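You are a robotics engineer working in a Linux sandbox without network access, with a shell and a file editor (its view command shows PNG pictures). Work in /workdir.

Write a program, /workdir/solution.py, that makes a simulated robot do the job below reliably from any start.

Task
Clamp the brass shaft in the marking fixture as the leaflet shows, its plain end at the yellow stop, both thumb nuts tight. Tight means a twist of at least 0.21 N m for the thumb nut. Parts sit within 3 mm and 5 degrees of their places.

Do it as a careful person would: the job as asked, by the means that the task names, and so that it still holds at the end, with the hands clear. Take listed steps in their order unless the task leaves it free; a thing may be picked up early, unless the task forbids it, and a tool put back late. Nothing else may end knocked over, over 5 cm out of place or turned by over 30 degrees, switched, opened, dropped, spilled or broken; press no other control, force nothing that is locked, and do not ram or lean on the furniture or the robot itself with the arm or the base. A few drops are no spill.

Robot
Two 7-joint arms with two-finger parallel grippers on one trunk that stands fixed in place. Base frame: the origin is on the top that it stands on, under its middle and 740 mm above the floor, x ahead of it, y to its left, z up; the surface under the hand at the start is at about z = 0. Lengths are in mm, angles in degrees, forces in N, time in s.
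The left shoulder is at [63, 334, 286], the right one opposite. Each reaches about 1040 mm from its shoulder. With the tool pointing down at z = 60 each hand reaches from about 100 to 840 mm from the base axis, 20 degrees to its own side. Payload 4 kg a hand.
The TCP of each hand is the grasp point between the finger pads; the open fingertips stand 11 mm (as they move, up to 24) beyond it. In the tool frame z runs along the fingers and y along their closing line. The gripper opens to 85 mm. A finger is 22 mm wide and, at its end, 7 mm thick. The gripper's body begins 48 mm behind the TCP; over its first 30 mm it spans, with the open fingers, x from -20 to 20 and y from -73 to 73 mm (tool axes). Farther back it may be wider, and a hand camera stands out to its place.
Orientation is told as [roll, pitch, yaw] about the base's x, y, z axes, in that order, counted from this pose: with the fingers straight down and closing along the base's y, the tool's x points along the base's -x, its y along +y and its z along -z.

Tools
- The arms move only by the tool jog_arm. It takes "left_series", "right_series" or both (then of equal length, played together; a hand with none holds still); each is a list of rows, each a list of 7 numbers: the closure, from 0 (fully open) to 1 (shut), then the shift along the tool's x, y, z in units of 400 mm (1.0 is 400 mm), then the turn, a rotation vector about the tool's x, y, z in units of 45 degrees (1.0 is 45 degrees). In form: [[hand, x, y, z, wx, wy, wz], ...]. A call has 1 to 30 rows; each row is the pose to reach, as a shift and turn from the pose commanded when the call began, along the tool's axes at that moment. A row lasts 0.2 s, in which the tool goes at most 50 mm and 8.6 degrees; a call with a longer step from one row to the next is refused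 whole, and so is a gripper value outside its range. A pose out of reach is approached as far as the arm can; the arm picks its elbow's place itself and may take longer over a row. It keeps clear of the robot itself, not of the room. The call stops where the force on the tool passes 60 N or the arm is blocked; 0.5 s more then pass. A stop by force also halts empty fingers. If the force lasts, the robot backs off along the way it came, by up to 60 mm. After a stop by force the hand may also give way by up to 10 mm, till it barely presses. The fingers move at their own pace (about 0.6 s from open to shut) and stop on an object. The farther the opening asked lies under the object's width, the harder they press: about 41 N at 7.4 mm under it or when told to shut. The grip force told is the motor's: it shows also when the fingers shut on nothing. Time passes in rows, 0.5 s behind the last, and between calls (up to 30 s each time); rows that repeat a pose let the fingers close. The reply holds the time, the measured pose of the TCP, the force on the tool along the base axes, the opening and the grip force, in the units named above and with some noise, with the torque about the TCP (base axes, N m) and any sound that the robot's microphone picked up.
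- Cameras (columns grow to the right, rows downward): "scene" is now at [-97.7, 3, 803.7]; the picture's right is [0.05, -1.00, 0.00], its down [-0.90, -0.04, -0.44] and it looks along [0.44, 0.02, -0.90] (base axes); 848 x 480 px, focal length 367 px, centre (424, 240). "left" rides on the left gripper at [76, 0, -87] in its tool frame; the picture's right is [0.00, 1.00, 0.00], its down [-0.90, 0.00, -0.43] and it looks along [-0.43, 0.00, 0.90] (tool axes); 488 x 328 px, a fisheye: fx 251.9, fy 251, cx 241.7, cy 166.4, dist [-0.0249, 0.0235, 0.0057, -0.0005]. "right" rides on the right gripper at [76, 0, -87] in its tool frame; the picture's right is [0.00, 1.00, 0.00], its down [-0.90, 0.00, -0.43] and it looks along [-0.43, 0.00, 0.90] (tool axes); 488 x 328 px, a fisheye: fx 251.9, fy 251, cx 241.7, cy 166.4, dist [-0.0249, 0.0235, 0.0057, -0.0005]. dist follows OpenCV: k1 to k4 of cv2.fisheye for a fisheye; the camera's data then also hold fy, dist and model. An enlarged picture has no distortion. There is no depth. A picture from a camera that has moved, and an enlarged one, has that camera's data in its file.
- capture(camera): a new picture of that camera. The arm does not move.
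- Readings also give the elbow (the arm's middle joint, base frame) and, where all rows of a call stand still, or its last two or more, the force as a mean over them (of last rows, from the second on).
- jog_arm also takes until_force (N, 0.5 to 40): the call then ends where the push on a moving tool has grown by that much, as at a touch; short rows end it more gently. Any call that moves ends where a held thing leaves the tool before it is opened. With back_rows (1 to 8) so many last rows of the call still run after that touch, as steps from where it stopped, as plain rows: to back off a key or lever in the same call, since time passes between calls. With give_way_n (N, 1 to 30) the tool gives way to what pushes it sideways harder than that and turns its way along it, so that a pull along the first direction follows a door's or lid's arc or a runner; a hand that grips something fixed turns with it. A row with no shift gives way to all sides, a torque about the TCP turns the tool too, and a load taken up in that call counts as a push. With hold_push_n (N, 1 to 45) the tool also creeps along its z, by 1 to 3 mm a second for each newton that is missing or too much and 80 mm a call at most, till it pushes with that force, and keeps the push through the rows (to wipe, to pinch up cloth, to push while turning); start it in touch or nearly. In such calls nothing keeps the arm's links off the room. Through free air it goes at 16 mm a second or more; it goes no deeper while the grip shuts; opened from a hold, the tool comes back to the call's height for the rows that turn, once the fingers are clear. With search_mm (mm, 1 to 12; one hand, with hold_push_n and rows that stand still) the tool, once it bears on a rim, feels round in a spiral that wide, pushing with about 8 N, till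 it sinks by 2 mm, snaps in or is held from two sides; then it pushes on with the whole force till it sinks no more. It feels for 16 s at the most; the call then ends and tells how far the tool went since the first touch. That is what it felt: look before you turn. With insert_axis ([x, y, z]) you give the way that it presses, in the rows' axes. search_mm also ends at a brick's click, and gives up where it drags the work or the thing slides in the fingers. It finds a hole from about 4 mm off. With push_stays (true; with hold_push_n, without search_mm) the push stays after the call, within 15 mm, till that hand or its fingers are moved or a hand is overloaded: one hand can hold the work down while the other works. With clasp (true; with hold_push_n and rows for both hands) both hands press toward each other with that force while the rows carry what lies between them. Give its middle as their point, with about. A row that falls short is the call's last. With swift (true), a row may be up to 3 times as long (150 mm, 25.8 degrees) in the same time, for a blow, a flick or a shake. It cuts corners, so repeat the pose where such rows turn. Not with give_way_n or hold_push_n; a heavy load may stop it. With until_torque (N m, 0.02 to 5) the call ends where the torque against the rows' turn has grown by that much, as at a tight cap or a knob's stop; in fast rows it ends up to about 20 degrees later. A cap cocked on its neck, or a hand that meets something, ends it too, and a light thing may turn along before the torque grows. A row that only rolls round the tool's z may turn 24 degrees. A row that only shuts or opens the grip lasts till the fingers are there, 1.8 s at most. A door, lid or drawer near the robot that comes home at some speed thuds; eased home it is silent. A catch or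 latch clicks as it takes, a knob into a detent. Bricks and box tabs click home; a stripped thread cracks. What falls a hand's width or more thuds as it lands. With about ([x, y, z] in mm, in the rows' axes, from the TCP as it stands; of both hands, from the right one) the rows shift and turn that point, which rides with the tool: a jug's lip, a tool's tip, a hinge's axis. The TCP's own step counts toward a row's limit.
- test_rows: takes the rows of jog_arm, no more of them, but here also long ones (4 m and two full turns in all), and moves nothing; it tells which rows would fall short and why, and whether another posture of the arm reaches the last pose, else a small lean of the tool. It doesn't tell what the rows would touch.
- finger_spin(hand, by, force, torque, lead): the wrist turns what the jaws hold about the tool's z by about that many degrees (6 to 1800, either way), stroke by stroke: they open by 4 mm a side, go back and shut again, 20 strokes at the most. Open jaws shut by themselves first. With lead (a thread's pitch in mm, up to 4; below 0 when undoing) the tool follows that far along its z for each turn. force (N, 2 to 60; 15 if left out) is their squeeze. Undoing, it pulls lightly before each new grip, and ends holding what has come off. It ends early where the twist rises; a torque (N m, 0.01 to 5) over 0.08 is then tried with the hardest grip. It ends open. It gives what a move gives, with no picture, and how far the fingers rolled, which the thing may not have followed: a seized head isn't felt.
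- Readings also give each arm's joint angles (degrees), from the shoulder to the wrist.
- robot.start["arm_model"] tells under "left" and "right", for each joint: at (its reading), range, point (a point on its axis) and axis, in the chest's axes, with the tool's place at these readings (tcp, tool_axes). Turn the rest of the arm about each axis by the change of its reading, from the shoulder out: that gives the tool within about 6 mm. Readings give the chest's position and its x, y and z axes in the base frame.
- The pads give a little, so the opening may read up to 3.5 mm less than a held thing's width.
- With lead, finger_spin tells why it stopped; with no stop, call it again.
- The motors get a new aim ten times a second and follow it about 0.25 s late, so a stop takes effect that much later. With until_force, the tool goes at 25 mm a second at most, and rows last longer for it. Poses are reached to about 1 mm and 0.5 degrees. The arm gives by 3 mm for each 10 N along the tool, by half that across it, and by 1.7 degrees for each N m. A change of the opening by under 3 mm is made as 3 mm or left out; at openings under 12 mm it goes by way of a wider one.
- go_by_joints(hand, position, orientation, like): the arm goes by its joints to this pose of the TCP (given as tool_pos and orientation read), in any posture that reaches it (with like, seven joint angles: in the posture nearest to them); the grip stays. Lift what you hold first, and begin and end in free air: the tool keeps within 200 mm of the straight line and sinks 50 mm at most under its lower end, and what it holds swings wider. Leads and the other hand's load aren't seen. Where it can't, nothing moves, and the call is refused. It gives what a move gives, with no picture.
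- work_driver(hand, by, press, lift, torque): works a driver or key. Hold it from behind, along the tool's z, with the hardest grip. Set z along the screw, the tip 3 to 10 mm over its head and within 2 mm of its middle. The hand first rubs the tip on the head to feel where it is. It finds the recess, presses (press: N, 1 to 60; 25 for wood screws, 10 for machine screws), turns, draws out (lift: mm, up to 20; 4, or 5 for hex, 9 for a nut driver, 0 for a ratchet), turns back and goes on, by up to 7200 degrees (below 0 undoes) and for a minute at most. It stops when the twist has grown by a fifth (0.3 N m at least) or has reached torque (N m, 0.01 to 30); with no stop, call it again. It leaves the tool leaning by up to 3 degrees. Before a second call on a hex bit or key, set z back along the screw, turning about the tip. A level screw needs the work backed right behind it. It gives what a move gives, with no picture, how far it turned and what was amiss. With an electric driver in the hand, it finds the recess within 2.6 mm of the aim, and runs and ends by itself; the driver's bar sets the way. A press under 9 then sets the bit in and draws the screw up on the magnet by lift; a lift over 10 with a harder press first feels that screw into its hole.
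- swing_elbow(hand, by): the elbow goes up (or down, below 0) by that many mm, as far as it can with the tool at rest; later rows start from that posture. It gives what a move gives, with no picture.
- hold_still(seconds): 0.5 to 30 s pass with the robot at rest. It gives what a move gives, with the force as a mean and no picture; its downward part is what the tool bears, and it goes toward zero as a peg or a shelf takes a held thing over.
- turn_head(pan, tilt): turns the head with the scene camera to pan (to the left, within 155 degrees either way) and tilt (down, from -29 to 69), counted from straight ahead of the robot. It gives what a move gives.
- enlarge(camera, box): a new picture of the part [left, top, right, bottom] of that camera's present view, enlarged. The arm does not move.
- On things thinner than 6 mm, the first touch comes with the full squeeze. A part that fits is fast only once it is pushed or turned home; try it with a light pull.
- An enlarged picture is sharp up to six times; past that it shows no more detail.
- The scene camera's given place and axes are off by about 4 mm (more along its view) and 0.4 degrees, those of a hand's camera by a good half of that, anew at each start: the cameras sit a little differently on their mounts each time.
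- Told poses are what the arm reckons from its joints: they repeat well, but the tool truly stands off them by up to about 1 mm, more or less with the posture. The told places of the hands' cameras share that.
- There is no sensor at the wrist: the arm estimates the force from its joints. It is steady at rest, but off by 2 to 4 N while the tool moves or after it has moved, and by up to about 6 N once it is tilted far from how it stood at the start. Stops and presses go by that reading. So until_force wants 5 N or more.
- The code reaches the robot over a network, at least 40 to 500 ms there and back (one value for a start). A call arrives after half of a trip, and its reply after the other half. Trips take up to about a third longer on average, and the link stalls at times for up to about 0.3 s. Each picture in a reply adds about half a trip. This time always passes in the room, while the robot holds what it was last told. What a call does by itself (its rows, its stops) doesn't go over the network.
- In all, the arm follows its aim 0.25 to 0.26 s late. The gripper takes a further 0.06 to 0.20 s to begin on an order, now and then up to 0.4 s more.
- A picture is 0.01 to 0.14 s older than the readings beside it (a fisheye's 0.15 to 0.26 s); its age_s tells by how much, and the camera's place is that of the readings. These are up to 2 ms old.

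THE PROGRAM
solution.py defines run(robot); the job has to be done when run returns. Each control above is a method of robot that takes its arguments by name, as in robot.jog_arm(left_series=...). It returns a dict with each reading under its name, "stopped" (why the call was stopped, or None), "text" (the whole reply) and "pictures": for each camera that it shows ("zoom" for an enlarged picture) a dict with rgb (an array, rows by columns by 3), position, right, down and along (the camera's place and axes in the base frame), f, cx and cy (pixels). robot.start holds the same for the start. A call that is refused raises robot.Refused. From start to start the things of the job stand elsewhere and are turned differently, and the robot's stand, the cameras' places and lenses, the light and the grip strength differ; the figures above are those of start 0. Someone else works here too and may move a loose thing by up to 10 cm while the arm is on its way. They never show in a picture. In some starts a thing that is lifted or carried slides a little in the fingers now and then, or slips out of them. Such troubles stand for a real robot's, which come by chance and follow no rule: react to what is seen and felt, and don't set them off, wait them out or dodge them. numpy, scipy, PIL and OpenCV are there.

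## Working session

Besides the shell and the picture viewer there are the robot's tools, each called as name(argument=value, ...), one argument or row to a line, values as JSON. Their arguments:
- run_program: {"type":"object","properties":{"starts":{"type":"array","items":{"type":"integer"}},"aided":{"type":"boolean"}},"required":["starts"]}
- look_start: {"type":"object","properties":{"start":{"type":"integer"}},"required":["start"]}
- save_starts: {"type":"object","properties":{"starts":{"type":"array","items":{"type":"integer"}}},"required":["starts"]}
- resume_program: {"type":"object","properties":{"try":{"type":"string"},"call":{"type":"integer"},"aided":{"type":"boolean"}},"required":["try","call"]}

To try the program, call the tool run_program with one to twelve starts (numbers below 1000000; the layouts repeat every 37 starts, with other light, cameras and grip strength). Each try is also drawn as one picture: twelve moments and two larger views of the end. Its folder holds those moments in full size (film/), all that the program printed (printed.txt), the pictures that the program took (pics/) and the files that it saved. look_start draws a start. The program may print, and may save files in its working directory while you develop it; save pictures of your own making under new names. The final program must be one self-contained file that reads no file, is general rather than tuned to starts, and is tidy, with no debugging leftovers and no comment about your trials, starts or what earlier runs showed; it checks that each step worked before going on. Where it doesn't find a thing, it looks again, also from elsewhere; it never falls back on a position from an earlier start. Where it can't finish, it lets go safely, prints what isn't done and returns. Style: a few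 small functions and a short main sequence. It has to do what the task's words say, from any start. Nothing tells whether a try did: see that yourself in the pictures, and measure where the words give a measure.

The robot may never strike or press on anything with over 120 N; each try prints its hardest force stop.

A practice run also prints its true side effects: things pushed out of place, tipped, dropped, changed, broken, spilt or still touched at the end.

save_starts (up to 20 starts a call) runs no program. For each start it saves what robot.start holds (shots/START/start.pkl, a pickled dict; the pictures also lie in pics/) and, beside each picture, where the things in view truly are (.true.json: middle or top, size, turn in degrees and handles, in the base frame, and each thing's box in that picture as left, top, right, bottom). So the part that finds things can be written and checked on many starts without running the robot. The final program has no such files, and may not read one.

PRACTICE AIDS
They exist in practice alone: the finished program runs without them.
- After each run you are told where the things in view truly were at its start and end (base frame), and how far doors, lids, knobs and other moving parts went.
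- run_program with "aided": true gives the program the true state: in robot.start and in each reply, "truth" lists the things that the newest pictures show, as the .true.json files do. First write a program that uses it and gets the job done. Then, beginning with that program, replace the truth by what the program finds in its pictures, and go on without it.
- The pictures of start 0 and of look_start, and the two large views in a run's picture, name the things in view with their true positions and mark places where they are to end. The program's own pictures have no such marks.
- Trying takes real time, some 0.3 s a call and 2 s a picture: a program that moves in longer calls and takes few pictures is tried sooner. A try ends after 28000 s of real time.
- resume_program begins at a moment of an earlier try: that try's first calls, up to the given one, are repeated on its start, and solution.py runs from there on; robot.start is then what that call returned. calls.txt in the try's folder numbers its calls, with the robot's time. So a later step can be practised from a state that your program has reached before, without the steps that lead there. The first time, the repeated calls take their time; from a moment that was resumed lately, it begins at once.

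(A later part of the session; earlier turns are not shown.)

```bash
cd /workdir; cat src/e_hand.py src/f_arm.py src/g_bench.py
```

```text
# ---------------------------------------------------------------- the robot's shape

WRIST = 310         # from the TCP back to the wrist joint
CAMERA = frame([76, 0, -87], [-0.903, 0, -0.429], [-0.429, 0, 0.903])      # in the tool frame
TRUNK = Shape(20).rod([0, 0, 0], [0, 0, 65], 53).box([-40, -29, 0], [74, 29, 122]).solid(
    [(x + dx, y, z) for x, z in ((5, 122), (-70, 480)) for dx in (-30, 18) for y in (-20, 20)])
STAND = Shape(20).rod([0, 0, 0], [0, 0, 345], 53).box([-64, -42, 0], [0, 42, 85])


def fingertip(opening):
    """How far the fingertips stand beyond the TCP."""
    return np.sqrt(57.15 ** 2 - (opening / 2 - 4.7) ** 2) - 32.5


@functools.cache
def fingers(opening):
    shape, y, z = Shape(), opening / 2, fingertip(opening)
    for s in (-1, 1):
        shape.box([-11, s * y, z - 37.5], [11, s * (y + 7), z])
        shape.box([-7.5, s * (y + 7), z - 42], [7.5, s * (y + 13.5), z - 7])
    return shape


def pad_shape(opening):
    """The two finger pads, exactly enough to gauge a camera on them."""
    shape, y, z = Shape(1), opening / 2 + 0.1, fingertip(opening)
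    corner = [(6 + 5 * np.cos(a), z - 5 + 5 * np.sin(a)) for a in np.radians(range(0, 91, 15))]
    for s in (-1, 1):
        shape.prism([(-11, z - 37.5), (11, z - 37.5)] + corner + [(-x, h) for x, h in corner[::-1]], sorted((s * y, s * (y + 6.6))), 0)
        shape.edge(steps([11, s * (y + 1.6), z - 37.5], [11, s * (y + 1.6), z - 5], 1), Z, X, X, 0)
        shape.box([-13, s * (y + 1.6), z - 60], [9, s * (y + 14), z - 20])
    return shape


@functools.cache
def palm(opening):
    """The hand from the fingers' joints up to the wrist."""
    shape, y, z = Shape(gap=20), opening / 2, fingertip(opening)
    knuckle = (y + 24, z - 53)
    links = [((y + 8, z - 45), knuckle, 14), (knuckle, (62, -72 - opening / 4), 14), ((y + 7, z - 60), (12.7, -80), 19)]
    for s, (a, b, half) in itertools.product((-1, 1), links):
        shape.solid([(x, s * (p[0] + dy), p[1] + dz) for p in (a, b) for x in (-half, half)
                     for dy, dz in ((-7.5, 0), (7.5, 0), (0, -7.5), (0, 7.5))])
    shape.solid([(x, s * dy, dz) for x in (-19, 19) for s in (-1, 1) for dy, dz in ((20, -48), (42, -84), (38, -104))])
    shape.solid([(x, dy, dz) for dy in (-13, 13) for x, dz in ((64, -95), (87, -85), (98, -107), (75, -118), (38, -126))])
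    shape.box([-54, -13, -122], [-30, 13, -84]).box([33, -46, -171], [79, 46, -137])
    return shape.rod([0, 0, -200], [0, 0, -102], 38)


@functools.cache
def hand(shut, wide):
    """The hand's convex pieces as it moves between two openings, and how much to thicken each for safety."""
    pieces = np.concatenate([fingers(shut).pieces[:, :12], fingers(wide).pieces[:, :12]], axis=1)
    wrist = Shape(50).rod([0, 0, -WRIST - 45], [0, 0, -200], 46)
    pieces = np.vstack([pieces, palm(wide).pieces, wrist.pieces])
    return pieces, np.r_[np.zeros(4), np.full(6, 1.0), np.full(len(pieces) - 10, 4.0)]


def beads(capsules, count=7):
    """Capsules as rows of balls: x, y, z, radius."""
    return np.vstack([np.column_stack([np.linspace(a, b, count), np.full(count, r)]) for a, b, r in capsules])


def gap_between(balls, others):
    return (dist(balls[:, None, :3], others[:, :3]) - balls[:, None, 3] - others[:, 3]).min()


# ---------------------------------------------------------------- the arms

PITCH = 1.25        # of the nuts' thread


class Trouble(Exception):
    """A step did not go as planned."""


class Blocked(Trouble):
    """An arm can't get to where it was meant to go."""


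def stride(A, B):
    return max(dist(A[:3, 3], B[:3, 3]) / 44, turns(A, B) / 7.5)


def line(A, B, step=44.0):
    """Poses from A (left out) straight to B, each a row's length at most from the one before."""
    turn, count = turn_of(inv(A) @ B), int(max(stride(A, B), dist(A[:3, 3], B[:3, 3]) / step)) + 1
    return [pose((B[:3, 3] - A[:3, 3]) * t) @ A @ pose(turn=turn * t) for t in np.arange(1, count + 1) / count]


class Linkage:
    """The model of one arm. Angles and poses may come in stacks."""

    def __init__(self, model, chest):
        self.zero, self.range = np.array(model["at"]), np.array(model["range"])
        self.points, self.axes = np.array(model["point"]) + chest, unit(np.array(model["axis"]))
        self.tool = frame(model["tcp"] + chest, *np.array(model["tool_axes"])[1:])
        self.foot = self.points[0] * [1, 1, 0]

    def chain(self, q):
        """The tool's pose and the joints' points and axes at these angles."""
        turns = Rotation.from_rotvec((self.axes * (q - self.zero)[..., None]).reshape(-1, 3), degrees=True)
        T, points, axes = np.tile(np.eye(4), (*q.shape[:-1], 1, 1)), [], []
        for turn, point, axis in zip(np.moveaxis(turns.as_matrix().reshape(*q.shape, 3, 3), -3, 0), self.points, self.axes):
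            points.append(T[..., :3, :3] @ point + T[..., :3, 3])
            axes.append(T[..., :3, :3] @ axis)
            T[..., :3, :3] = T[..., :3, :3] @ turn
            T[..., :3, 3] = points[-1] - T[..., :3, :3] @ point
        return T @ self.tool, np.stack(points, axis=-2), np.stack(axes, axis=-2)

    def toward(self, q, goal, lift=0.0):
        """One least step of the joints to the goal, raising the elbow a little if asked; and the miss before it."""
        T, points, axes = self.chain(q)
        Jt = np.concatenate([np.cross(axes, T[..., None, :3, 3] - points) / 300, axes], axis=-1)
        J = Jt.swapaxes(-1, -2)
        turn = Rotation.from_matrix(goal[..., :3, :3] @ T[..., :3, :3].swapaxes(-1, -2)).as_rotvec()
        miss = np.concatenate([(goal - T)[..., :3, 3] / 300, turn], axis=-1)[..., None]
        up = lift * np.cross(axes, points[..., 3:4, :] - points)[..., 2:] / 300 * (np.arange(7) < 3)[:, None]
        change = (up + Jt @ np.linalg.solve(J @ Jt + 1e-4 * np.eye(6), miss - J @ up))[..., 0]
        return q + np.degrees(change) / np.maximum(1, np.abs(change).max(axis=-1, keepdims=True) / 0.7), dist(miss[..., 0], 0) * 300

    def spare(self, q):
        """How far the angles are from the nearest limit, in shares of the least that a planned pose must have."""
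        room = np.minimum(q - self.range[:, 0], self.range[:, 1] - q) / [10, 10, 10, 2, 10, 6, 15]
        return np.minimum(room.min(axis=-1), (q[..., 3] - 8) / 28)

    def posture(self, T):
        """The angles, elbow up, at which the tool has this pose, and their spare (0 if it is out of reach)."""
        x, y, _ = np.moveaxis(T[..., :3, 3] - WRIST * T[..., :3, 2] - self.foot, -1, 0)
        bearing, heading = np.degrees(np.arctan2(y, x)), np.degrees(np.arctan2(T[..., 0, 1], -T[..., 1, 1]))
        q = np.tile([0, 25, 0, 95, 0, 60, 0.0], (*T.shape[:-2], 1))
        q[..., 0], q[..., 6] = bearing * self.axes[0, 2], ((heading - bearing + 180) % 360 - 180) * self.axes[6, 2]
        for lift in [0] * 3 + [0.5] * 4 + [0] * 2:
            q, miss = self.toward(q, T, lift)
        return q, self.spare(q) * (miss < 1.5)

    def track(self, q, path):
        """The postures in which the arm would follow the path, or None if it can't."""
        postures, bound = [], [0, 1, 0, 1, 1, 1, 1]     # the arm keeps the other two in their ranges by swinging its elbow
        least = min(0.25, self.spare(q * bound) - 0.15)
        for goal in path:
            for _ in range(3):
                q, miss = self.toward(q, goal)
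            if miss > 3 or self.spare(q * bound) < least:
                return None
            postures.append(q)
        return postures

    def polar(self, T, q):
        """A tool pose as the wrist's radius and bearing from the stand, the TCP's height, a lean (two angles) and a roll."""
        x, y, _ = apply(T, -WRIST * Z) - self.foot
        bearing = np.degrees(np.arctan2(y, x))
        T = pose(turn=-bearing * Z) @ T
        lean = unit(np.cross(-Z, T[:3, 2])) * angle(-Z, T[:3, 2])
        across = pose(turn=-lean) @ T[:, 0]
        roll = np.degrees(np.arctan2(across[1], across[0]))
        return np.array([np.hypot(x, y), bearing, T[2, 3], *lean[:2], roll + 360 * round((q[6] * self.axes[6, 2] - roll) / 360)])

    def from_polar(self, c):
        T = pose(self.foot, c[1] * Z) @ pose(c[0] * X, [c[3], c[4], 0]) @ pose(turn=c[5] * Z) @ pose(-WRIST * Z, 180 * X)
        return raised(T, c[2] - T[2, 3])

    def arc(self, a, b):
        """Poses from one polar pose (left out) round the stand to another."""
        rough = [self.from_polar(c) for c in np.linspace(a, b, 7)]
        count = int(6.2 * max(map(stride, rough, rough[1:]))) + 1
        return [self.from_polar(c) for c in np.linspace(a, b, count + 1)[1:]]

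    def limbs(self, q):
        """Balls that fill the upper arm, the forearm and the hand."""
        T, p, _ = self.chain(q)
        return beads([(p[1], p[3], 52), (p[3], p[5], 48), (p[5], apply(T, [0, 0, -110]), 44), (apply(T, [70, 0, -120]), T[:3, 3], 40)])


class Arm(Linkage):
    """One arm with its latest readings and its plain moves."""

    def __init__(self, robot, side):
        super().__init__(robot.start["arm_model"][side], np.array(robot.start["chest position"]))
        self.robot, self.side, self.opening, self.mount = robot, side, 85, np.eye(4)
        self.parking = self.from_polar([250, 66 * np.sign(self.foot[1]), 330, 0, 0, 0])
        self.parked = self.limbs(self.posture(self.parking)[0])
        self.parked = np.vstack([self.parked, self.parked - [0, 0, 110, 0]])       # the other arm needs room to rise, too
        self.note(robot.start)

    def note(self, reply):
        self.T, self.angles = pose(reply[self.side + "_tool_pos"]), list(reply[self.side + "_orientation"])
        self.T[:3, :3] = Rotation.from_euler("xyz", self.angles, degrees=True).as_matrix() * [-1, 1, -1]
        self.q, self.width = np.array(reply[self.side + "_joint angles"]), reply[self.side + "_grip_width"]
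        self.force = np.array(reply[self.side + "_ft_force"])
        return reply

    def in_the_way(self):
        """The arm's shapes with their poses, as they hide things from a camera."""
        p, opening = self.chain(self.q)[1], round(self.width)
        limbs = Shape(100).rod(p[1], p[3], 62).rod(p[3], p[5], 55)
        return [(STAND, pose(self.foot)), (limbs, np.eye(4)), (palm(opening), self.T), (fingers(opening), self.T)]

    def picture(self, point, radius):
        """An enlarged picture of what lies within the radius of the point."""
        lens, way = self.robot.start["pictures"][self.side], apply(inv(self.T @ CAMERA), point)
        middle = [lens["cx"], lens["cy"]] + lens["f"] * unit(way[:2]) * np.radians(angle(way, Z))
        side = int(np.clip(2 * lens["f"] * np.arctan2(radius, dist(way, 0)), 82, 300))
        low = np.clip(middle - side / 2, 0, np.array(np.shape(lens["rgb"])[1::-1]) - side).astype(int)
        return self.robot.enlarge(camera=self.side, box=[*low.tolist(), *(low + side).tolist()])["pictures"]["zoom"]

    def series(self, path):
        """The poses as the rows of one call."""
        rows, turn = [], 0 * Z
        for D in inv(self.T) @ np.array(path):
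            turn = min((turn_of(D) - whole * unit(turn_of(D)) for whole in (0, 360)), key=lambda v: dist(v, turn))
            rows.append([1 - self.opening / 85, *(D[:3, 3] / 400).tolist(), *(turn / 45).tolist()])
        return {self.side + "_series": rows}

    def can_follow(self, path):
        rows = [path[round(i)] for i in np.linspace(0, len(path) - 1, min(len(path), 30))]
        return "fall short" not in self.robot.test_rows(**self.series(rows))["text"]

    def jog(self, path, **options):
        """Follows the poses, one a row; gives why it was stopped, or None."""
        for i in range(0, len(path), 30):
            if i and stride(self.T, path[i]) > 1.13:
                return "it fell short"
            stopped = self.note(self.robot.jog_arm(**self.series(path[i:i + 30]), **options))["stopped"]
            if stopped:
                return stopped
        return None

    def go(self, path):
        stopped = self.jog(path)
        if stopped or stride(self.T, path[-1]) > 0.3:
            raise Trouble(f"the {self.side} arm did not arrive ({stopped})")

    def settle(self, goal):
        """Goes straight to the goal and takes out what error is left."""
        for _ in range(4):
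            if dist(goal[:2, 3], self.T[:2, 3]) > 0.3 or stride(self.T, goal) > 0.07:
                self.go(line(self.T, goal))

    def touch(self, way, step):
        """Goes this way, in steps of this length, until it touches something; gives how far it fell short."""
        goal = pose(way) @ self.T
        self.jog(line(self.T, goal, step), until_force=6)
        return (goal - self.T)[:3, 3] @ unit(way)

    def lower(self, height, step=2.0):
        return self.touch(Z * (height - self.T[2, 3]), step)

    def feel(self):
        """Feels round for the hole on whose rim the held thing bears, and pushes it in."""
        self.jog([self.T] * 2, hold_push_n=8, search_mm=4, insert_axis=(-self.T[2, :3]).tolist())

    def lift(self, by, step=15.0):
        self.go(line(self.T, raised(self.T, by), step))

    def rise(self, height):
        """Goes straight up to this height, or as far as it can."""
        path = line(self.T, raised(self.T, height - self.T[2, 3]), 25) if self.T[2, 3] < height else []
        while path and not self.can_follow(path):
            path.pop()
        self.jog(path)

    def set_opening(self, opening):
        if opening != self.opening:
            self.opening = opening
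            self.jog([self.T])

    def spin(self, by, torque):
        """Turns a nut, stroke by stroke, by this angle at the most; gives why it stopped and how far the fingers rolled."""
        reply = self.note(self.robot.finger_spin(hand=self.side, by=by, lead=PITCH if by > 0 else -PITCH, torque=torque))
        self.opening = round(self.width)
        return reply["stopped"] or "", reply["fingers rolled"]

    def rest(self):
        self.note(self.robot.hold_still(seconds=0.5))

    def raise_elbow(self):
        """Brings the elbow back over the line from shoulder to wrist, from which long moves make it stray."""
        best, spare = self.posture(self.T)
        if not spare or self.chain(best)[1][3, 2] - self.chain(self.q)[1][3, 2] > 8:
            self.note(self.robot.swing_elbow(hand=self.side, by=400))
        if spare and abs(best[1]) < 15 and abs(self.q[2] - best[2]) > 25:
            with contextlib.suppress(self.robot.Refused):
                self.note(self.robot.go_by_joints(hand=self.side, position=self.T[:3, 3].tolist(), orientation=self.angles, like=best.tolist()))


# ---------------------------------------------------------------- the bench as it is known

WAYS = np.vstack([Z] + [[np.cos(up) * np.cos(a), np.cos(up) * np.sin(a), np.sin(up)]
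                        for up, gap in zip(np.radians(range(0, 90, 15)), (5, 15, 15, 15, 30, 30)) for a in np.radians(range(0, 360, gap))])
TABLE = Shape().box([-3000, -3000, -30], [3000, 3000, -PLATE_HEIGHT])
TOPS = 4.0          # a gap over a top is as good as one this many times as wide beside a thing


class Room:
    """Things as they bar the way from above: each reaches down to the table."""

    def __init__(self, things):
        normals = [shape.solids[0][:, :3] @ T[:3, :3].T for shape, T in things if shape in (PLATE, LEAFLET)]
        ways = np.vstack([WAYS] + normals)
        self.ways = np.float32(ways[ways[:, 2] > -0.001].T)
        self.ways[:, 0] *= TOPS
        self.far = np.vstack([(np.float32(apply(T, shape.pieces)) @ self.ways).max(axis=1) for shape, T in things])

    def gaps(self, pieces, pads=0.0, shifts=np.zeros((1, 3))):
        """The least gap between the things and these convex pieces, thickened by pads, for each of the shifts."""
        near = (np.float32(pieces) @ self.ways).min(axis=1) - np.float32(np.outer(pads, dist(self.ways.T, 0)))
        apart = (near[:, None] - self.far).reshape(-1, near.shape[1])
        moved = np.float32(shifts) @ self.ways
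        apart = apart[(apart + moved.min(axis=0)).max(axis=1) < 20]
        return (apart + moved[:, None]).max(axis=2, initial=-1e3).min(axis=1, initial=20)


class Part:
    """A part as it was last seen, from where and how finely; seat is its place in the fixture once it is there."""

    def __init__(self, kind, T, score, view):
        self.kind, self.seat = kind, None
        self.note(T, score, view)

    def note(self, T, score, view):
        self.T, self.score, self.eye, self.grain = T, score, view.eye, view.grain(T[:3, 3])

    @property
    def middle(self):
        return apply(self.T, self.kind.shape.middle)

    @property
    def thing(self):
        return self.kind.shape, self.T

    @property
    def seen_closely(self):
        return dist(self.eye, self.middle) < 280

    def like(self, other):
        return self.kind.colour == other.kind.colour or {self.kind.colour, other.kind.colour} == {"grey", "black"}

    def behind(self, other):
        """Whether the other part would have hidden this one in its picture."""
        return other.kind.shape.hides(apply(inv(other.T), [self.middle]), apply(inv(other.T), self.eye), -1.0)[0]

    def under(self, other, T=None):
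        """Whether the other part is in the way of lifting this one, or of lowering it to the pose T."""
        return Room([other.thing]).gaps(apply(self.T if T is None else T, self.kind.shape.pieces), -3.0)[0] < 0


class Bench:
    """Where the plate, the leaflet and the parts are."""

    def __init__(self, scene, view):
        self.plate, self.mat = find_plate(view), find_mat(scene)
        self.leaflet = find_leaflet(view, self.plate, self.mat)
        self.parts, self.last_view = [], view

    def things(self, but=()):
        return [(TRUNK, np.eye(4)), (LEAFLET, self.leaflet), (PLATE, self.plate), (TRAYS, self.plate)] + [
            part.thing for part in self.parts if part not in but]

    def loose(self):
        return [part for part in self.parts if part.seat is None]

    def ground(self, places):
        """The height of the plate, a tray or the mat at these places."""
        at = apply(inv(self.plate), places)[..., None, :2]
        inside = ((at > FLOORS[:, 0, :2]) & (at < FLOORS[:, 1, :2])).all(axis=-1)
        return self.plate[2, 3] + np.where(inside, FLOORS[:, 1, 2], -PLATE_HEIGHT).max(axis=-1)

    def rested(self, view, kind, T):
        """The pose level in a seat or on the ground, if the picture, which tells little of depth, bears that out as well."""
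        R = kind.levelled(T, 300)
        corners, sight = apply(R, kind.shape.pieces), R[:3, 3] - view.T[:3, 3]
        ground = self.ground(corners if R is T else apply(R, kind.shape.middle))
        gap = (corners[..., 2] - ground).min()
        if kind.shape.pins and R[2, 2] > 0.999 and ground.max() > 10 and gap < -5:      # its pins are in holes
            gap += 10
        gap = next(((R - seat)[2, 3] for seat in self.plate @ kind.seats if kind.misfit(R, seat) < 2.5), gap)
        R = fit([view], kind.shape, pose(-sight * gap / sight[2]) @ R, [2, 2, 0.3, 0.05, 0.05, 3], (2, 1, 0.5))
        if gap < (3.5 if kind in (WASHER, NUT) else -7) or gap < 7 and agreement(view, kind.shape, R) > agreement(view, kind.shape, T) - 0.07:
            return R
        return kind.levelled(T, 100)

    def lacking(self):
        """The kinds of which not all parts have been seen clearly."""
        return [kind for kind in KINDS if sum(p.kind is kind and (p.score >= SURE or p.seat is not None) for p in self.parts) < len(kind.seats)]

    def covered(self, part):
        return any(part.under(other) for other in self.parts if other is not part)

    def doubts(self, part):
        """Whether the part is unclear, is one too many, seems to lie under another or may be in a seat."""
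        extra = sum(other.kind is part.kind for other in self.parts) > len(part.kind.seats)
        seated = any(part.kind.misfit(part.T, self.plate @ seat) < 3 for seat in part.kind.seats)
        return part.score < SURE or extra or seated or self.covered(part)

    def follow_plate(self, view, doubt=6):
        """Takes the plate's pose from a close picture, since the arm's own error changes with its posture."""
        view.things = view.robot + [part.thing for part in self.parts]
        plate = fit([view], PLATE, slid(view, PLATE, self.plate, doubt), [2, 2, 1, 0.1, 0.1, 1], (2, 2, 1, 1, 0.5, 0.5))
        if agreement(view, PLATE, plate) < 0.42:
            return False
        self.plate = frame(plate[:3, 3], plate[:3, 1], Z)
        for part in self.parts:
            if part.seat is not None:
                part.T = self.plate @ part.seat
        return True

    def fixed(self):
        return self.things(but=self.parts)[:3] + [part.thing for part in self.parts if part.seat is not None]

    def filled(self, seat):
        return any(part.seat is seat for part in self.parts)

    def review(self, view, part):
        """Takes the part's pose and score from this picture, if it shows the part well enough."""
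        kind, shape = part.kind, part.kind.shape
        view.things = view.robot + self.fixed() + [p.thing for p in self.loose() if p.score > SURE and not p.like(part)]
        share = view.share(shape, part.T)
        if share > 0.6 and view.grain(part.middle) < max(0.7, part.grain):
            fits = [fit([view], shape, part.T @ flip, [5, 5, 5, 4, 4, 10], (5, 4, 3, 2, 1, 1, 0.5)) for flip in kind.flips]
            T = max(fits, key=lambda T: belief(view, kind, T))
            nearer = part.eye == self.last_view.eye and dist(view.eye[:2], part.eye[:2]) < 30
            if nearer and part.score and dist(apply(T, shape.middle), part.middle) < 6:
                T = fit([view, self.last_view], shape, T, [3, 3, 3, 3, 3, 5], (2, 1, 0.5, 0.5))
            score = belief(view, kind, T)
            if score > LIKELY or share > 0.85:
                part.note(self.rested(view, kind, T), score, view)

    def spot(self, view, kinds, point=0 * Z, radius=np.inf):
        """Checks the known parts against the picture, searches it round the point for these kinds and keeps the likeliest."""
        for colour, z, low, high in (("black", 4, (0, 94), (66, 121)), ("grey", 18, (25, 38), (50, 62))):
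            pixels = np.argwhere(view.colours[colour])          # the plate's flanges and printed rings look like parts
            at = np.abs(apply(inv(self.plate), view.on_level(pixels[:, ::-1], z)))[:, :2]
            view.colours[colour][tuple(pixels[((at >= low) & (at < high)).all(axis=1)].T)] = 0.5

        def wanted(places):
            near = dist(places, view.eye) < min(1.4 * view.f, 2.4 * view.eye[2])
            return near & on_mat(self.mat, places, 10) & (dist(places[:, :2], point[:2]) < radius)
        guesses = [Part(kind, self.plate @ seat, 0, view) for kind in kinds for seat in kind.seats if not self.filled(seat)]
        for part in self.loose() + guesses:
            self.review(view, part)
        kinds = [kind for kind in KINDS if kind in kinds or any(p.kind is kind and p.eye == view.eye and p.score < SURE for p in self.loose())]
        view.things, self.last_view = view.robot + self.fixed(), view
        found = [Part(kind, self.rested(view, kind, T), score - 0.02, view) for kind in kinds if not all(map(self.filled, kind.seats))
                 for score, T in search(view, kind, self.ground, wanted) if score > LIKELY]
        walls = Room([thing for thing in view.things if thing[0] in (TRUNK, STAND, LEAFLET)])
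        found = [part for part in found if walls.gaps(apply(part.T, part.kind.shape.pieces), -4.0)[0] > 0]
        parts, self.parts = self.parts + found + [part for part in guesses if part.score > SURE], []
        for part in sorted(parts, key=lambda p: (p.seat is None, -p.score)):
            rivals, seats = sum(p.kind is part.kind for p in self.parts), part.kind.seats
            spare = all(map(self.filled, seats)) or rivals >= len(seats) + 2 * (part.score > SURE + 0.1)
            double = any(part.like(other) and (part.behind(other) or other.behind(part)) for other in self.loose())
            if part.seat is not None or part.score > LIKELY and not spare and not double:
                self.parts.append(part)
        for part in self.loose():
            for seat in part.kind.seats:
                if part.seen_closely and part.kind is not NUT and not self.filled(seat) and part.kind.misfit(part.T, self.plate @ seat) < 0.8:
                    part.seat, part.T = seat, self.plate @ seat
```

```bash
cd /workdir; cat src/h_plan.py src/i_look.py
```

```text
# ---------------------------------------------------------------- planning a move

Grip = collections.namedtuple("Grip", "width T shifts costs")       # hand poses of one attitude, in the part's frame
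Move = collections.namedtuple("Move", "cost arm part width start grasp goal seat")
TOO_HARD = 11.5     # a cost
HIGH, LOW = 110, 45         # heights over a grip from which the part is looked at


@functools.cache
def grips(kind):
    """All ways to take a part of this kind; they cost less the more the pads cover and the nearer to its middle."""
    found = []
    for axis, width, low, high in kind.faces:
        patch = np.array(list(itertools.product(*(steps(a, b, dist(low, high) / 16) for a, b in zip(low, high)))))
        centre, fine = patch.mean(axis=0), dist(low, high) / 10
        for side, a in itertools.product((1, -1) if kind.alike else (1,), np.arange(0, 360, 7.5)):
            T = frame(centre, side * axis, apply(pose(turn=axis * a), X if axis is Z else -Z))
            x, _, z = apply(inv(T), patch).T
            across = np.arange(0, x.max() + 8, 1 if kind is VEE and axis is X else 3)
            dx, dz = (g.reshape(-1, 1) for g in np.meshgrid(np.r_[across, -across[1:]], np.arange(z.min() + 2, z.max() + 9, min(fine, 3))))
            inset = np.minimum(11 - np.abs(x - dx), np.minimum(dz - z, z - dz + 37.5))
            cover = np.clip(inset / 5, 0, 1)
            good = inset.max(axis=1) > 2.5
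            off = dist(cover[good] @ patch / cover[good].sum(axis=1, keepdims=True), centre)
            shifts = dx[good] * T[:3, 0] + (dz[good] - fingertip(width)) * T[:3, 2]
            found.append(Grip(width, T, shifts, off / 20 + np.abs(dx[good, 0]) / 30 - 0.8 * np.log(cover[good].sum(axis=1) / min(len(patch), 120))))
    return found


def square(kind):
    """The grips that have the hand's axis on the part's own, so that a roll of the wrist spins it."""
    grip = next(grip for grip in grips(kind) if grip.T[2, 2] < -0.999)
    centred = dist(grip.shifts[:, :2], 0) < 0.1
    return [grip._replace(shifts=grip.shifts[centred], costs=grip.costs[centred])]


class Planner:
    """Chooses the arm, the grip and the place for the next move; shunned lists arms, poses where they failed, and weights."""

    def __init__(self, bench, arms):
        self.bench, self.arms, self.shunned = bench, arms, []

    def room(self, but=()):
        walls = [(TABLE, self.bench.plate), (WALL, pose(X * self.bench.mat[:, 0].max()))] + [(STAND, pose(arm.foot)) for arm in self.arms]
        return Room(walls + self.bench.things(but))

    def ease(self, arm, tools, margin=1.0):
        """For each tool pose, a cost that grows as it leans or nears the arm's limits, and the arm's angles there."""
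        lean, cant = np.degrees(np.arccos(np.clip(-tools[..., 2, 2], -1, 1))), np.degrees(np.arcsin(np.clip(np.abs(tools[..., 2, 1]), 0, 1)))
        cost, q, fair = np.full(lean.shape, np.inf), np.zeros((*lean.shape, 7)), (lean < 63) & (cant < 31)
        if fair.any():
            q[fair], spare = arm.posture(tools[fair])
            above = raised(tools[fair], HIGH)
            spare = np.minimum(spare, 2.5 * arm.spare(arm.toward(arm.toward(q[fair], above)[0], above)[0]))
            cost[fair] = np.where(spare > margin, 0.8 / np.clip(spare, 0.5, 4) + (q[fair][:, 6] / 220) ** 2, np.inf)
        for other, T, weight in self.shunned:
            cost += weight * (other is arm) * (dist(tools[..., :2, 3], T[:2, 3]) < 60) * (1 + 4 * np.exp(-(turns(tools, T) / 30) ** 2))
        return cost + (lean / 42) ** 2 + (cant / 12) ** 2, q

    @staticmethod
    def forearm_clear(arm, q, room, margin):
        balls = arm.limbs(q)[7:15]
        return room.gaps(balls[:, None, :3], balls[:, 3] + margin)[0] > 0

    def limbs_clear(self, arm, q, room):
        other = next(other for other in self.arms if other is not arm)
        return gap_between(arm.limbs(q), other.parked) > 15 and self.forearm_clear(arm, q, room, 12)

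    @staticmethod
    def flights(arm, goal):
        """Paths to the goal, the plainest first, each with its height and the slice of it that is not straight up or down."""
        ends, tried = ((arm.T, arm.q), (goal, arm.posture(goal)[0])), set()
        a, b = (arm.polar(*end) for end in ends)
        upright = [arm.polar(frame(T[:3, 3], T[:3, 1], -Z), q) for T, q in ends]
        drawn_in = [[[r, c[1], 0, 0, 0, c[5]] for c in (a, b)] for r in (340, 270, 200)]
        for climb, vias, height in itertools.product((np.inf, 65, 20), [[], upright] + drawn_in, (0, 120, 160, 210, 270, 330)):
            tops = [np.r_[c[:2], max(c[2], height, min(a[2], b[2])), c[3:]] for c in (a, *vias, b)]
            tops[0][2] = min(tops[0][2], a[2] + climb)
            if np.array(tops).tobytes() not in tried:
                tried.add(np.array(tops).tobytes())
                legs = [arm.arc(*two) for two in itertools.pairwise([a, *tops, b])]
                yield sum(legs, []), height, slice(len(legs[0]) - 1, 1 - len(legs[-1]) or None)

    def route(self, arm, goal, held):
        """A clear path to the goal: up, round the stand and straight down; at worst a high one that strains a joint."""
        room, (pieces, pads), strained = self.room([held.part] if held else ()), hand(arm.opening, arm.opening), []
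        if held and held.arm is arm:
            load = apply(inv(held.grasp), held.part.kind.shape.pieces)
            pieces, pads = np.vstack([pieces, load]), np.r_[pads, np.zeros(len(load))]

        def margin(*tools):
            return min(10, *(dist(T[:2, 3], end[:2, 3]) / 6 - 1 for T in tools for end in (arm.T, goal)))
        for path, height, across in self.flights(arm, goal):
            if all(room.gaps(np.hstack([apply(A, pieces), apply(B, pieces)]) - 6 * Z, pads + margin(A, B))[0] > 0
                   for A, B in itertools.pairwise(path[across])):
                postures = arm.track(arm.q, path)
                if postures and all(self.forearm_clear(arm, q, room, 2) for q in postures[across]) and arm.can_follow(path):
                    return path
                if height > 200 and not postures:
                    strained.append(path)
        for path in filter(arm.can_follow, strained):
            return path
        raise Blocked(f"the {arm.side} arm found no clear path")

    def viewpoints(self, arms, point, away):
        """Arms with clear poses, easy ones first and each unlike those before, whose cameras face the point from this far."""
        room, (pieces, pads) = self.room(), hand(85, 85)
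        tools = np.array([pose(point, Z * a) @ pose(turn=Y * (180 + lean)) @ pose(-apply(CAMERA, Z * away))
                          for a in range(0, 360, 15) for lean in range(-45, 46, 15)])
        costs, q = map(np.array, zip(*(self.ease(arm, tools) for arm in arms)))
        while np.isfinite(costs).any():
            i, k = np.unravel_index(costs.argmin(), costs.shape)
            costs[i, k] = np.inf
            if room.gaps(apply(tools[k], pieces), pads + 15)[0] > 0 and self.limbs_clear(arms[i], q[i, k], room):
                yield arms[i], tools[k]
                costs += 4 * np.exp(-(turns(tools, tools[k]) / 70) ** 2)

    def opening(self, move, T):
        """How far the fingers may open round the part at this pose."""
        room = self.room([move.part])
        for opening in (move.width + 16, move.width + 10, move.width + 6):
            pieces, pads = hand(move.width, opening)
            gaps = room.gaps(apply(T @ move.grasp, pieces), pads)[0]
            if gaps > 3:
                break
        return opening

    def holds(self, arm, room, grip, poses, ease, q, limit, margin):
        """For each of the grip's shifts, the least cost of holding the part at one of the poses, and that pose's number."""
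        table = np.full((len(poses), len(grip.shifts)), np.inf)
        for i in np.argsort(ease)[:24]:
            if ease[i] < limit and self.limbs_clear(arm, q[i], room):
                pieces, pads = hand(grip.width, grip.width + 6)
                gaps = room.gaps(apply(poses[i] @ grip.T, pieces), pads, grip.shifts @ poses[i, :3, :3].T)
                table[i] = ease[i] + np.where(gaps > 2.6 * margin - 2, 2 / np.maximum(gaps, 0.6), np.inf)
        return table.min(axis=0), table.argmin(axis=0)

    def best(self, part, goals, extra, choice, arms, room, starts):
        """The cheapest move of the part from one of the starts (none if it is in the hand) to one of the goals, or None."""
        options, attitudes, margin = [], np.array([grip.T for grip in choice])[:, None], 1.0 if len(starts) else 0.5
        for arm in arms:
            take, at_start = self.ease(arm, starts @ attitudes)
            take += np.minimum(turns(starts @ attitudes, arm.T) / 60, 0.4) + min(dist(part.middle[:2], arm.T[:2, 3]) / 80, 0.8)
            usable = np.flatnonzero(np.isfinite(take.min(axis=1)) if len(starts) else [True])
            put, at_goal = self.ease(arm, goals @ attitudes[usable], margin)
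            put += np.minimum(turns(goals @ attitudes[usable], arm.T) / 30, 1.5) * (not len(starts))
            for i, ease, q in zip(usable, put + extra, at_goal):
                ends = [(goals, ease, q), (starts, take[i], at_start[i])][:1 + bool(len(starts))]
                options.append((choice[i].costs.min() + sum(end[1].min() for end in ends), arm, choice[i], ends))
        move, limit = None, TOO_HARD + min(9, 2.5 * sum(weight for *_, weight in self.shunned))
        for bound, arm, grip, ends in sorted(options, key=lambda option: option[0]):
            if bound < limit:
                costs, which = zip(*(self.holds(arm, room, grip, *end, end[1].min() + limit - bound, margin) for end in ends))
                total = grip.costs + sum(costs)
                if total.min() < limit:
                    k, limit = total.argmin(), total.min()
                    move = Move(limit, arm, part, grip.width, ends[-1][0][which[-1][k]], pose(grip.shifts[k]) @ grip.T, goals[which[0][k]], None)
        return move

    def to_seat(self, part, seat, but=(), held=None):
        """The best move of the part to the seat; held is the move by which it came into the hand, if it is there."""
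        kind, goal = part.kind, self.bench.plate @ pose(part.kind.offset) @ seat
        if any(part.under(other, T) for other in self.bench.parts if other is not part and other not in but
               for T in [goal] + [part.T] * (held is None) if other.seat is None or T is not goal):
            return None
        move = self.best(part, kind.twins(goal), 0, *self.ways(part, held, square if kind is NUT else grips, but))
        return move and move._replace(seat=seat)

    def aside(self, part, held=None):
        """The best move of the part to a free spot on the mat, as nearly upright as can be."""
        kind = part.kind
        if held is None and self.bench.covered(part):
            return None
        rests = [(T, 0.07 * (kind.tilt(rest) - kind.tilt(part.T))) for rest in kind.rests
                 if round(rest[2, 2], 3) in (-1, 0, 1) for T in kind.twins(rest)[::12]]
        options = [(pose(spot + Z * self.bench.ground(spot), Z * a) @ T, cost + far)
                   for spot, far in self.spots(part) for T, cost in rests for a in range(0, 360, 30)]
        if not options:
            return None
        goals, costs = map(np.array, zip(*options))
        lying = (np.abs(goals[:, 2, 2]) < 0.5) & (kind is not SHAFT)
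        costs[lying] += self.righting(part, goals[lying])
        return self.best(part, goals, costs, *self.ways(part, held, grips))

    def righting(self, part, poses):
        """For each pose in which the part lies, how hard it then is to take with the hand leaning half way to its top."""
        room, (pieces, pads) = self.room([part]), hand(40, 56)
        tools = np.array([frame(apply(T, part.kind.shape.middle) + 30 * (Z + T[:3, 2]), side * np.cross(Z, T[:3, 2]), -Z - 1.3 * T[:3, 2])
                          for T in poses for side in (1, -1)]).reshape(-1, 4, 4)
        costs = np.min([self.ease(arm, tools)[0] for arm in self.arms], axis=0)
        costs[[room.gaps(apply(T, pieces), pads)[0] < 5 for T in tools]] = np.inf
        return np.minimum(costs.reshape(-1, 2).min(axis=1, initial=9) - 2, 3)

    def ways(self, part, held, choose, but=()):
        room = self.room([part, *but])
        if held is None:
            return choose(part.kind), self.arms, room, part.kind.twins(part.T)
        return [Grip(held.width, held.grasp, np.zeros((1, 3)), np.zeros(1))], [held.arm], room, np.zeros((0, 4, 4))

    def spots(self, part):
        """A few free places on the mat, with their costs, from which an arm can well take the part to the plate."""
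        grid = np.array(list(itertools.product(range(100, 560, 20), range(-600, 600, 20), [0])))
        middle, room = self.bench.plate[:3, 3], Room(self.bench.things([part]))
        handy = np.any([(np.abs(dist(grid, arm.foot) - 465) < 175) & (abs(dist(middle, arm.foot) - 490) < 190) for arm in self.arms], axis=0)
        grid = grid[handy & on_mat(self.bench.mat, grid, 60)]
        wide, narrow = (room.gaps(np.zeros((1, 1, 3)), part.kind.shape.size + margin, grid) > 0 for margin in (70, 30))
        costs = np.where(wide, 0, np.where(narrow, 0.7, np.inf)) + (dist(grid, middle) + dist(grid, part.T[:3, 3])) / 1000
        found = []
        while len(found) < 4 and np.isfinite(costs).any():
            found.append((grid[costs.argmin()], costs.min()))
            costs[dist(grid, found[-1][0]) < 130] = np.inf
        return found

    def next_move(self, kind, seat):
        """The move that fills the seat, or else one that makes room or brings a part into a better position for it."""
        loose = self.bench.loose()
        parts, target = [part for part in loose if part.kind is kind], (self.bench.plate @ seat)[:3, 3]
        moves = [self.to_seat(part, seat) for part in parts]
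        for part in [part for part in parts if not any(moves) and (part.score > SURE or self.shunned)]:
            def away(other):
                return min(dist(other.T[:3, 3], place) for place in (target, part.T[:3, 3])) - other.kind.shape.size
            near = sorted((other for other in self.bench.parts if other is not part and other in loose and away(other) < 90), key=away)
            blocker = next((other for i, other in enumerate(near) if self.to_seat(part, seat, near[:i + 1])), None)
            moves.append(blocker and self.aside(blocker) or self.aside(part) or next(filter(None, map(self.aside, near)), None))
        if not any(moves):
            raise Trouble(f"no way was found to bring the {kind.name} to its place")
        return min(filter(None, moves), key=lambda move: move.cost + 10 * max(0, SURE - move.part.score))


# ---------------------------------------------------------------- moving about and looking

AREA = np.array([[-110, -740], [620, 700]])       # the part of the table that is searched


class Scout:
    """Parks the arms, finds the bench, and moves one arm at a time over it. held is the move whose part is in a hand."""

    def __init__(self, robot):
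        self.robot, self.arms = robot, (Arm(robot, "left"), Arm(robot, "right"))
        self.held = self.bench = self.planner = None

    def get_ready(self):
        for arm in self.arms:
            arm.rise(arm.parking[2, 3])
            arm.raise_elbow()
        for arm in sorted(self.arms, key=lambda arm: -abs(arm.T[1, 3])):
            arm.go(arm.arc(arm.polar(arm.T, arm.q), arm.polar(arm.parking, np.zeros(7))))
            arm.raise_elbow()
            self.gauge(arm)
        self.robot.turn_head(pan=0, tilt=69)
        self.bench = Bench(self.scene(), self.overview())
        self.planner = Planner(self.bench, self.arms)
        self.measure_plate()

    def route(self, arm, goal):
        """A path to the goal; where there is none from here, the arm first rises and makes for its parking place."""
        with contextlib.suppress(Blocked):
            return self.planner.route(arm, goal, self.held)
        if stride(arm.T, arm.parking) < 0.5:
            raise Blocked(f"the {arm.side} arm found no clear path")
        arm.rise(arm.parking[2, 3])
        arm.raise_elbow()
        arm.go(self.planner.route(arm, arm.parking, self.held))
        arm.raise_elbow()
        return self.planner.route(arm, goal, self.held)

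    def travel(self, arm, goal, end=None):
        """Brings the arm to the goal, provided that it can go on from there to the end."""
        for other in self.arms:
            if other is not arm:
                self.park(other)
        near = dist(arm.T[:2, 3], goal[:2, 3]) < 6 and turns(arm.T, goal) < 8
        try:
            path = line(arm.T, goal) if near else self.route(arm, goal)
            if end is not None and not arm.can_follow(path + line(goal, end)):
                raise Blocked(f"the {arm.side} arm would come too near to the robot itself")
        except Blocked:
            self.planner.shunned.append((arm, goal, 1.0))
            raise
        arm.go(path)
        if not near:
            arm.raise_elbow()

    def face(self, point, away):
        """Brings a hand's camera to face the point from this far, each time from elsewhere; gives that arm."""
        for arm, tool in itertools.islice(self.planner.viewpoints(self.arms, point, away), 4):
            with contextlib.suppress(Blocked):
                self.travel(arm, tool)
                yield arm

    def park(self, arm):
        if stride(arm.T, arm.parking) > 0.5:
            arm.go(self.route(arm, arm.parking))
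            arm.raise_elbow()
            arm.set_opening(85)

    def in_the_way(self):
        return [(TRUNK, np.eye(4))] + [thing for arm in self.arms for thing in arm.in_the_way()]

    def look(self, arm, point, radius):
        arm.rest()
        return View(arm.picture(point, radius), self.in_the_way(), arm.mount)

    def inspect(self, arm, point, radius, kinds):
        """Looks at the point and brings what is known of the plate and the parts there up to date; gives the eye."""
        view = self.look(arm, point, radius)
        if dist(point[:2], self.bench.plate[:2, 3]) < 100:
            self.bench.follow_plate(view)
        self.bench.spot(view, kinds, point, radius + 25)
        return view.eye

    def scene(self):
        return View(self.robot.capture(camera="scene")["pictures"]["scene"], [])

    def overview(self):
        """The whole area from the head's camera, joined from six enlarged pictures."""
        view = self.scene()
        whole = np.array(view.rgb.shape[1::-1])
        corners = np.clip(view.project(list(itertools.product(*AREA.T, [0]))), 0, whole)
        low, high = corners.min(axis=0), corners.max(axis=0)
        size = whole * ((high - low + [16, 8]) / (whole * [3, 2])).max()
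        tiles = itertools.product(*map(np.linspace, low, high - size, (3, 2)))
        boxes = [np.r_[corner, corner + size].round().astype(int).tolist() for corner in tiles]
        return from_above([self.robot.enlarge(camera="scene", box=box)["pictures"]["zoom"] for box in boxes], self.in_the_way(), *AREA)

    def gauge(self, arm):
        """Finds how the hand's camera sits on its mount, from where it shows the finger pads."""
        for opening in (70, 60, 50):
            arm.set_opening(opening)
            view, shape = View(arm.picture(arm.T[:3, 3], opening / 2 + 25), []), pad_shape(arm.width)
            T = best_fit(view, shape, arm.T, [range(-6, 7, 2)] * 2 + [[0]] * 4, [3, 3, 3, 0.1, 0.1, 0.1], (2, 1.5, 1, 0.5), arm.T)
            if agreement(view, shape, T) > 0.5:
                arm.mount = inv(view.T) @ arm.T @ inv(T) @ view.T
                return arm.set_opening(85)
        raise Trouble(f"the {arm.side} hand's camera could not be gauged")

    def measure_plate(self):
        for arm in self.face(self.bench.plate[:3, 3], 240):
            if self.bench.follow_plate(self.look(arm, self.bench.plate[:3, 3], 130), 14):
                return
        raise Trouble("the plate could not be made out")

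    def survey(self, needed):
        """Looks from the head, from the parked hands and then from closer by, until every part is found; needed is the kind that is next."""
        for arm in self.arms:
            self.park(arm)
        view = self.overview()
        view.T = self.bench.plate @ inv(fit([view], BOTH, self.bench.plate, [10, 10, 8, 0.4, 0.4, 1], (10, 8, 6, 4, 3, 2, 1, 1))) @ view.T
        self.bench.leaflet = find_leaflet(view, self.bench.plate, self.bench.mat)
        self.bench.spot(view, self.bench.lacking())
        for arm in self.arms:
            self.bench.spot(self.look(arm, apply(arm.T @ CAMERA, [0, -70, 400]), 220), KINDS)
        places = [(np.array([x, y, 0]), 380, 200) for y in (-500, -250, 0, 250, 500) for x in (170, 400)]
        places += [(apply(self.bench.plate @ seat, kind.shape.middle), 200, 90) for kind in self.bench.lacking()[:1] for seat in kind.seats]
        visited = []
        for _ in range(2 * len(places)):
            doubtful = [part for part in self.bench.loose()
                        if part not in visited and not part.seen_closely and (part.kind is needed or self.bench.doubts(part))][:1]
            if not doubtful and not (self.bench.lacking() and places):
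                break
            for part in doubtful:
                part.score, visited = min(part.score, SURE - 0.1), visited + [part]
            point, away, radius = (doubtful[0].middle, 230, 80) if doubtful else places.pop()
            for arm in itertools.islice(self.face(point, away), 1):
                self.inspect(arm, point, radius, KINDS if doubtful else self.bench.lacking())
```

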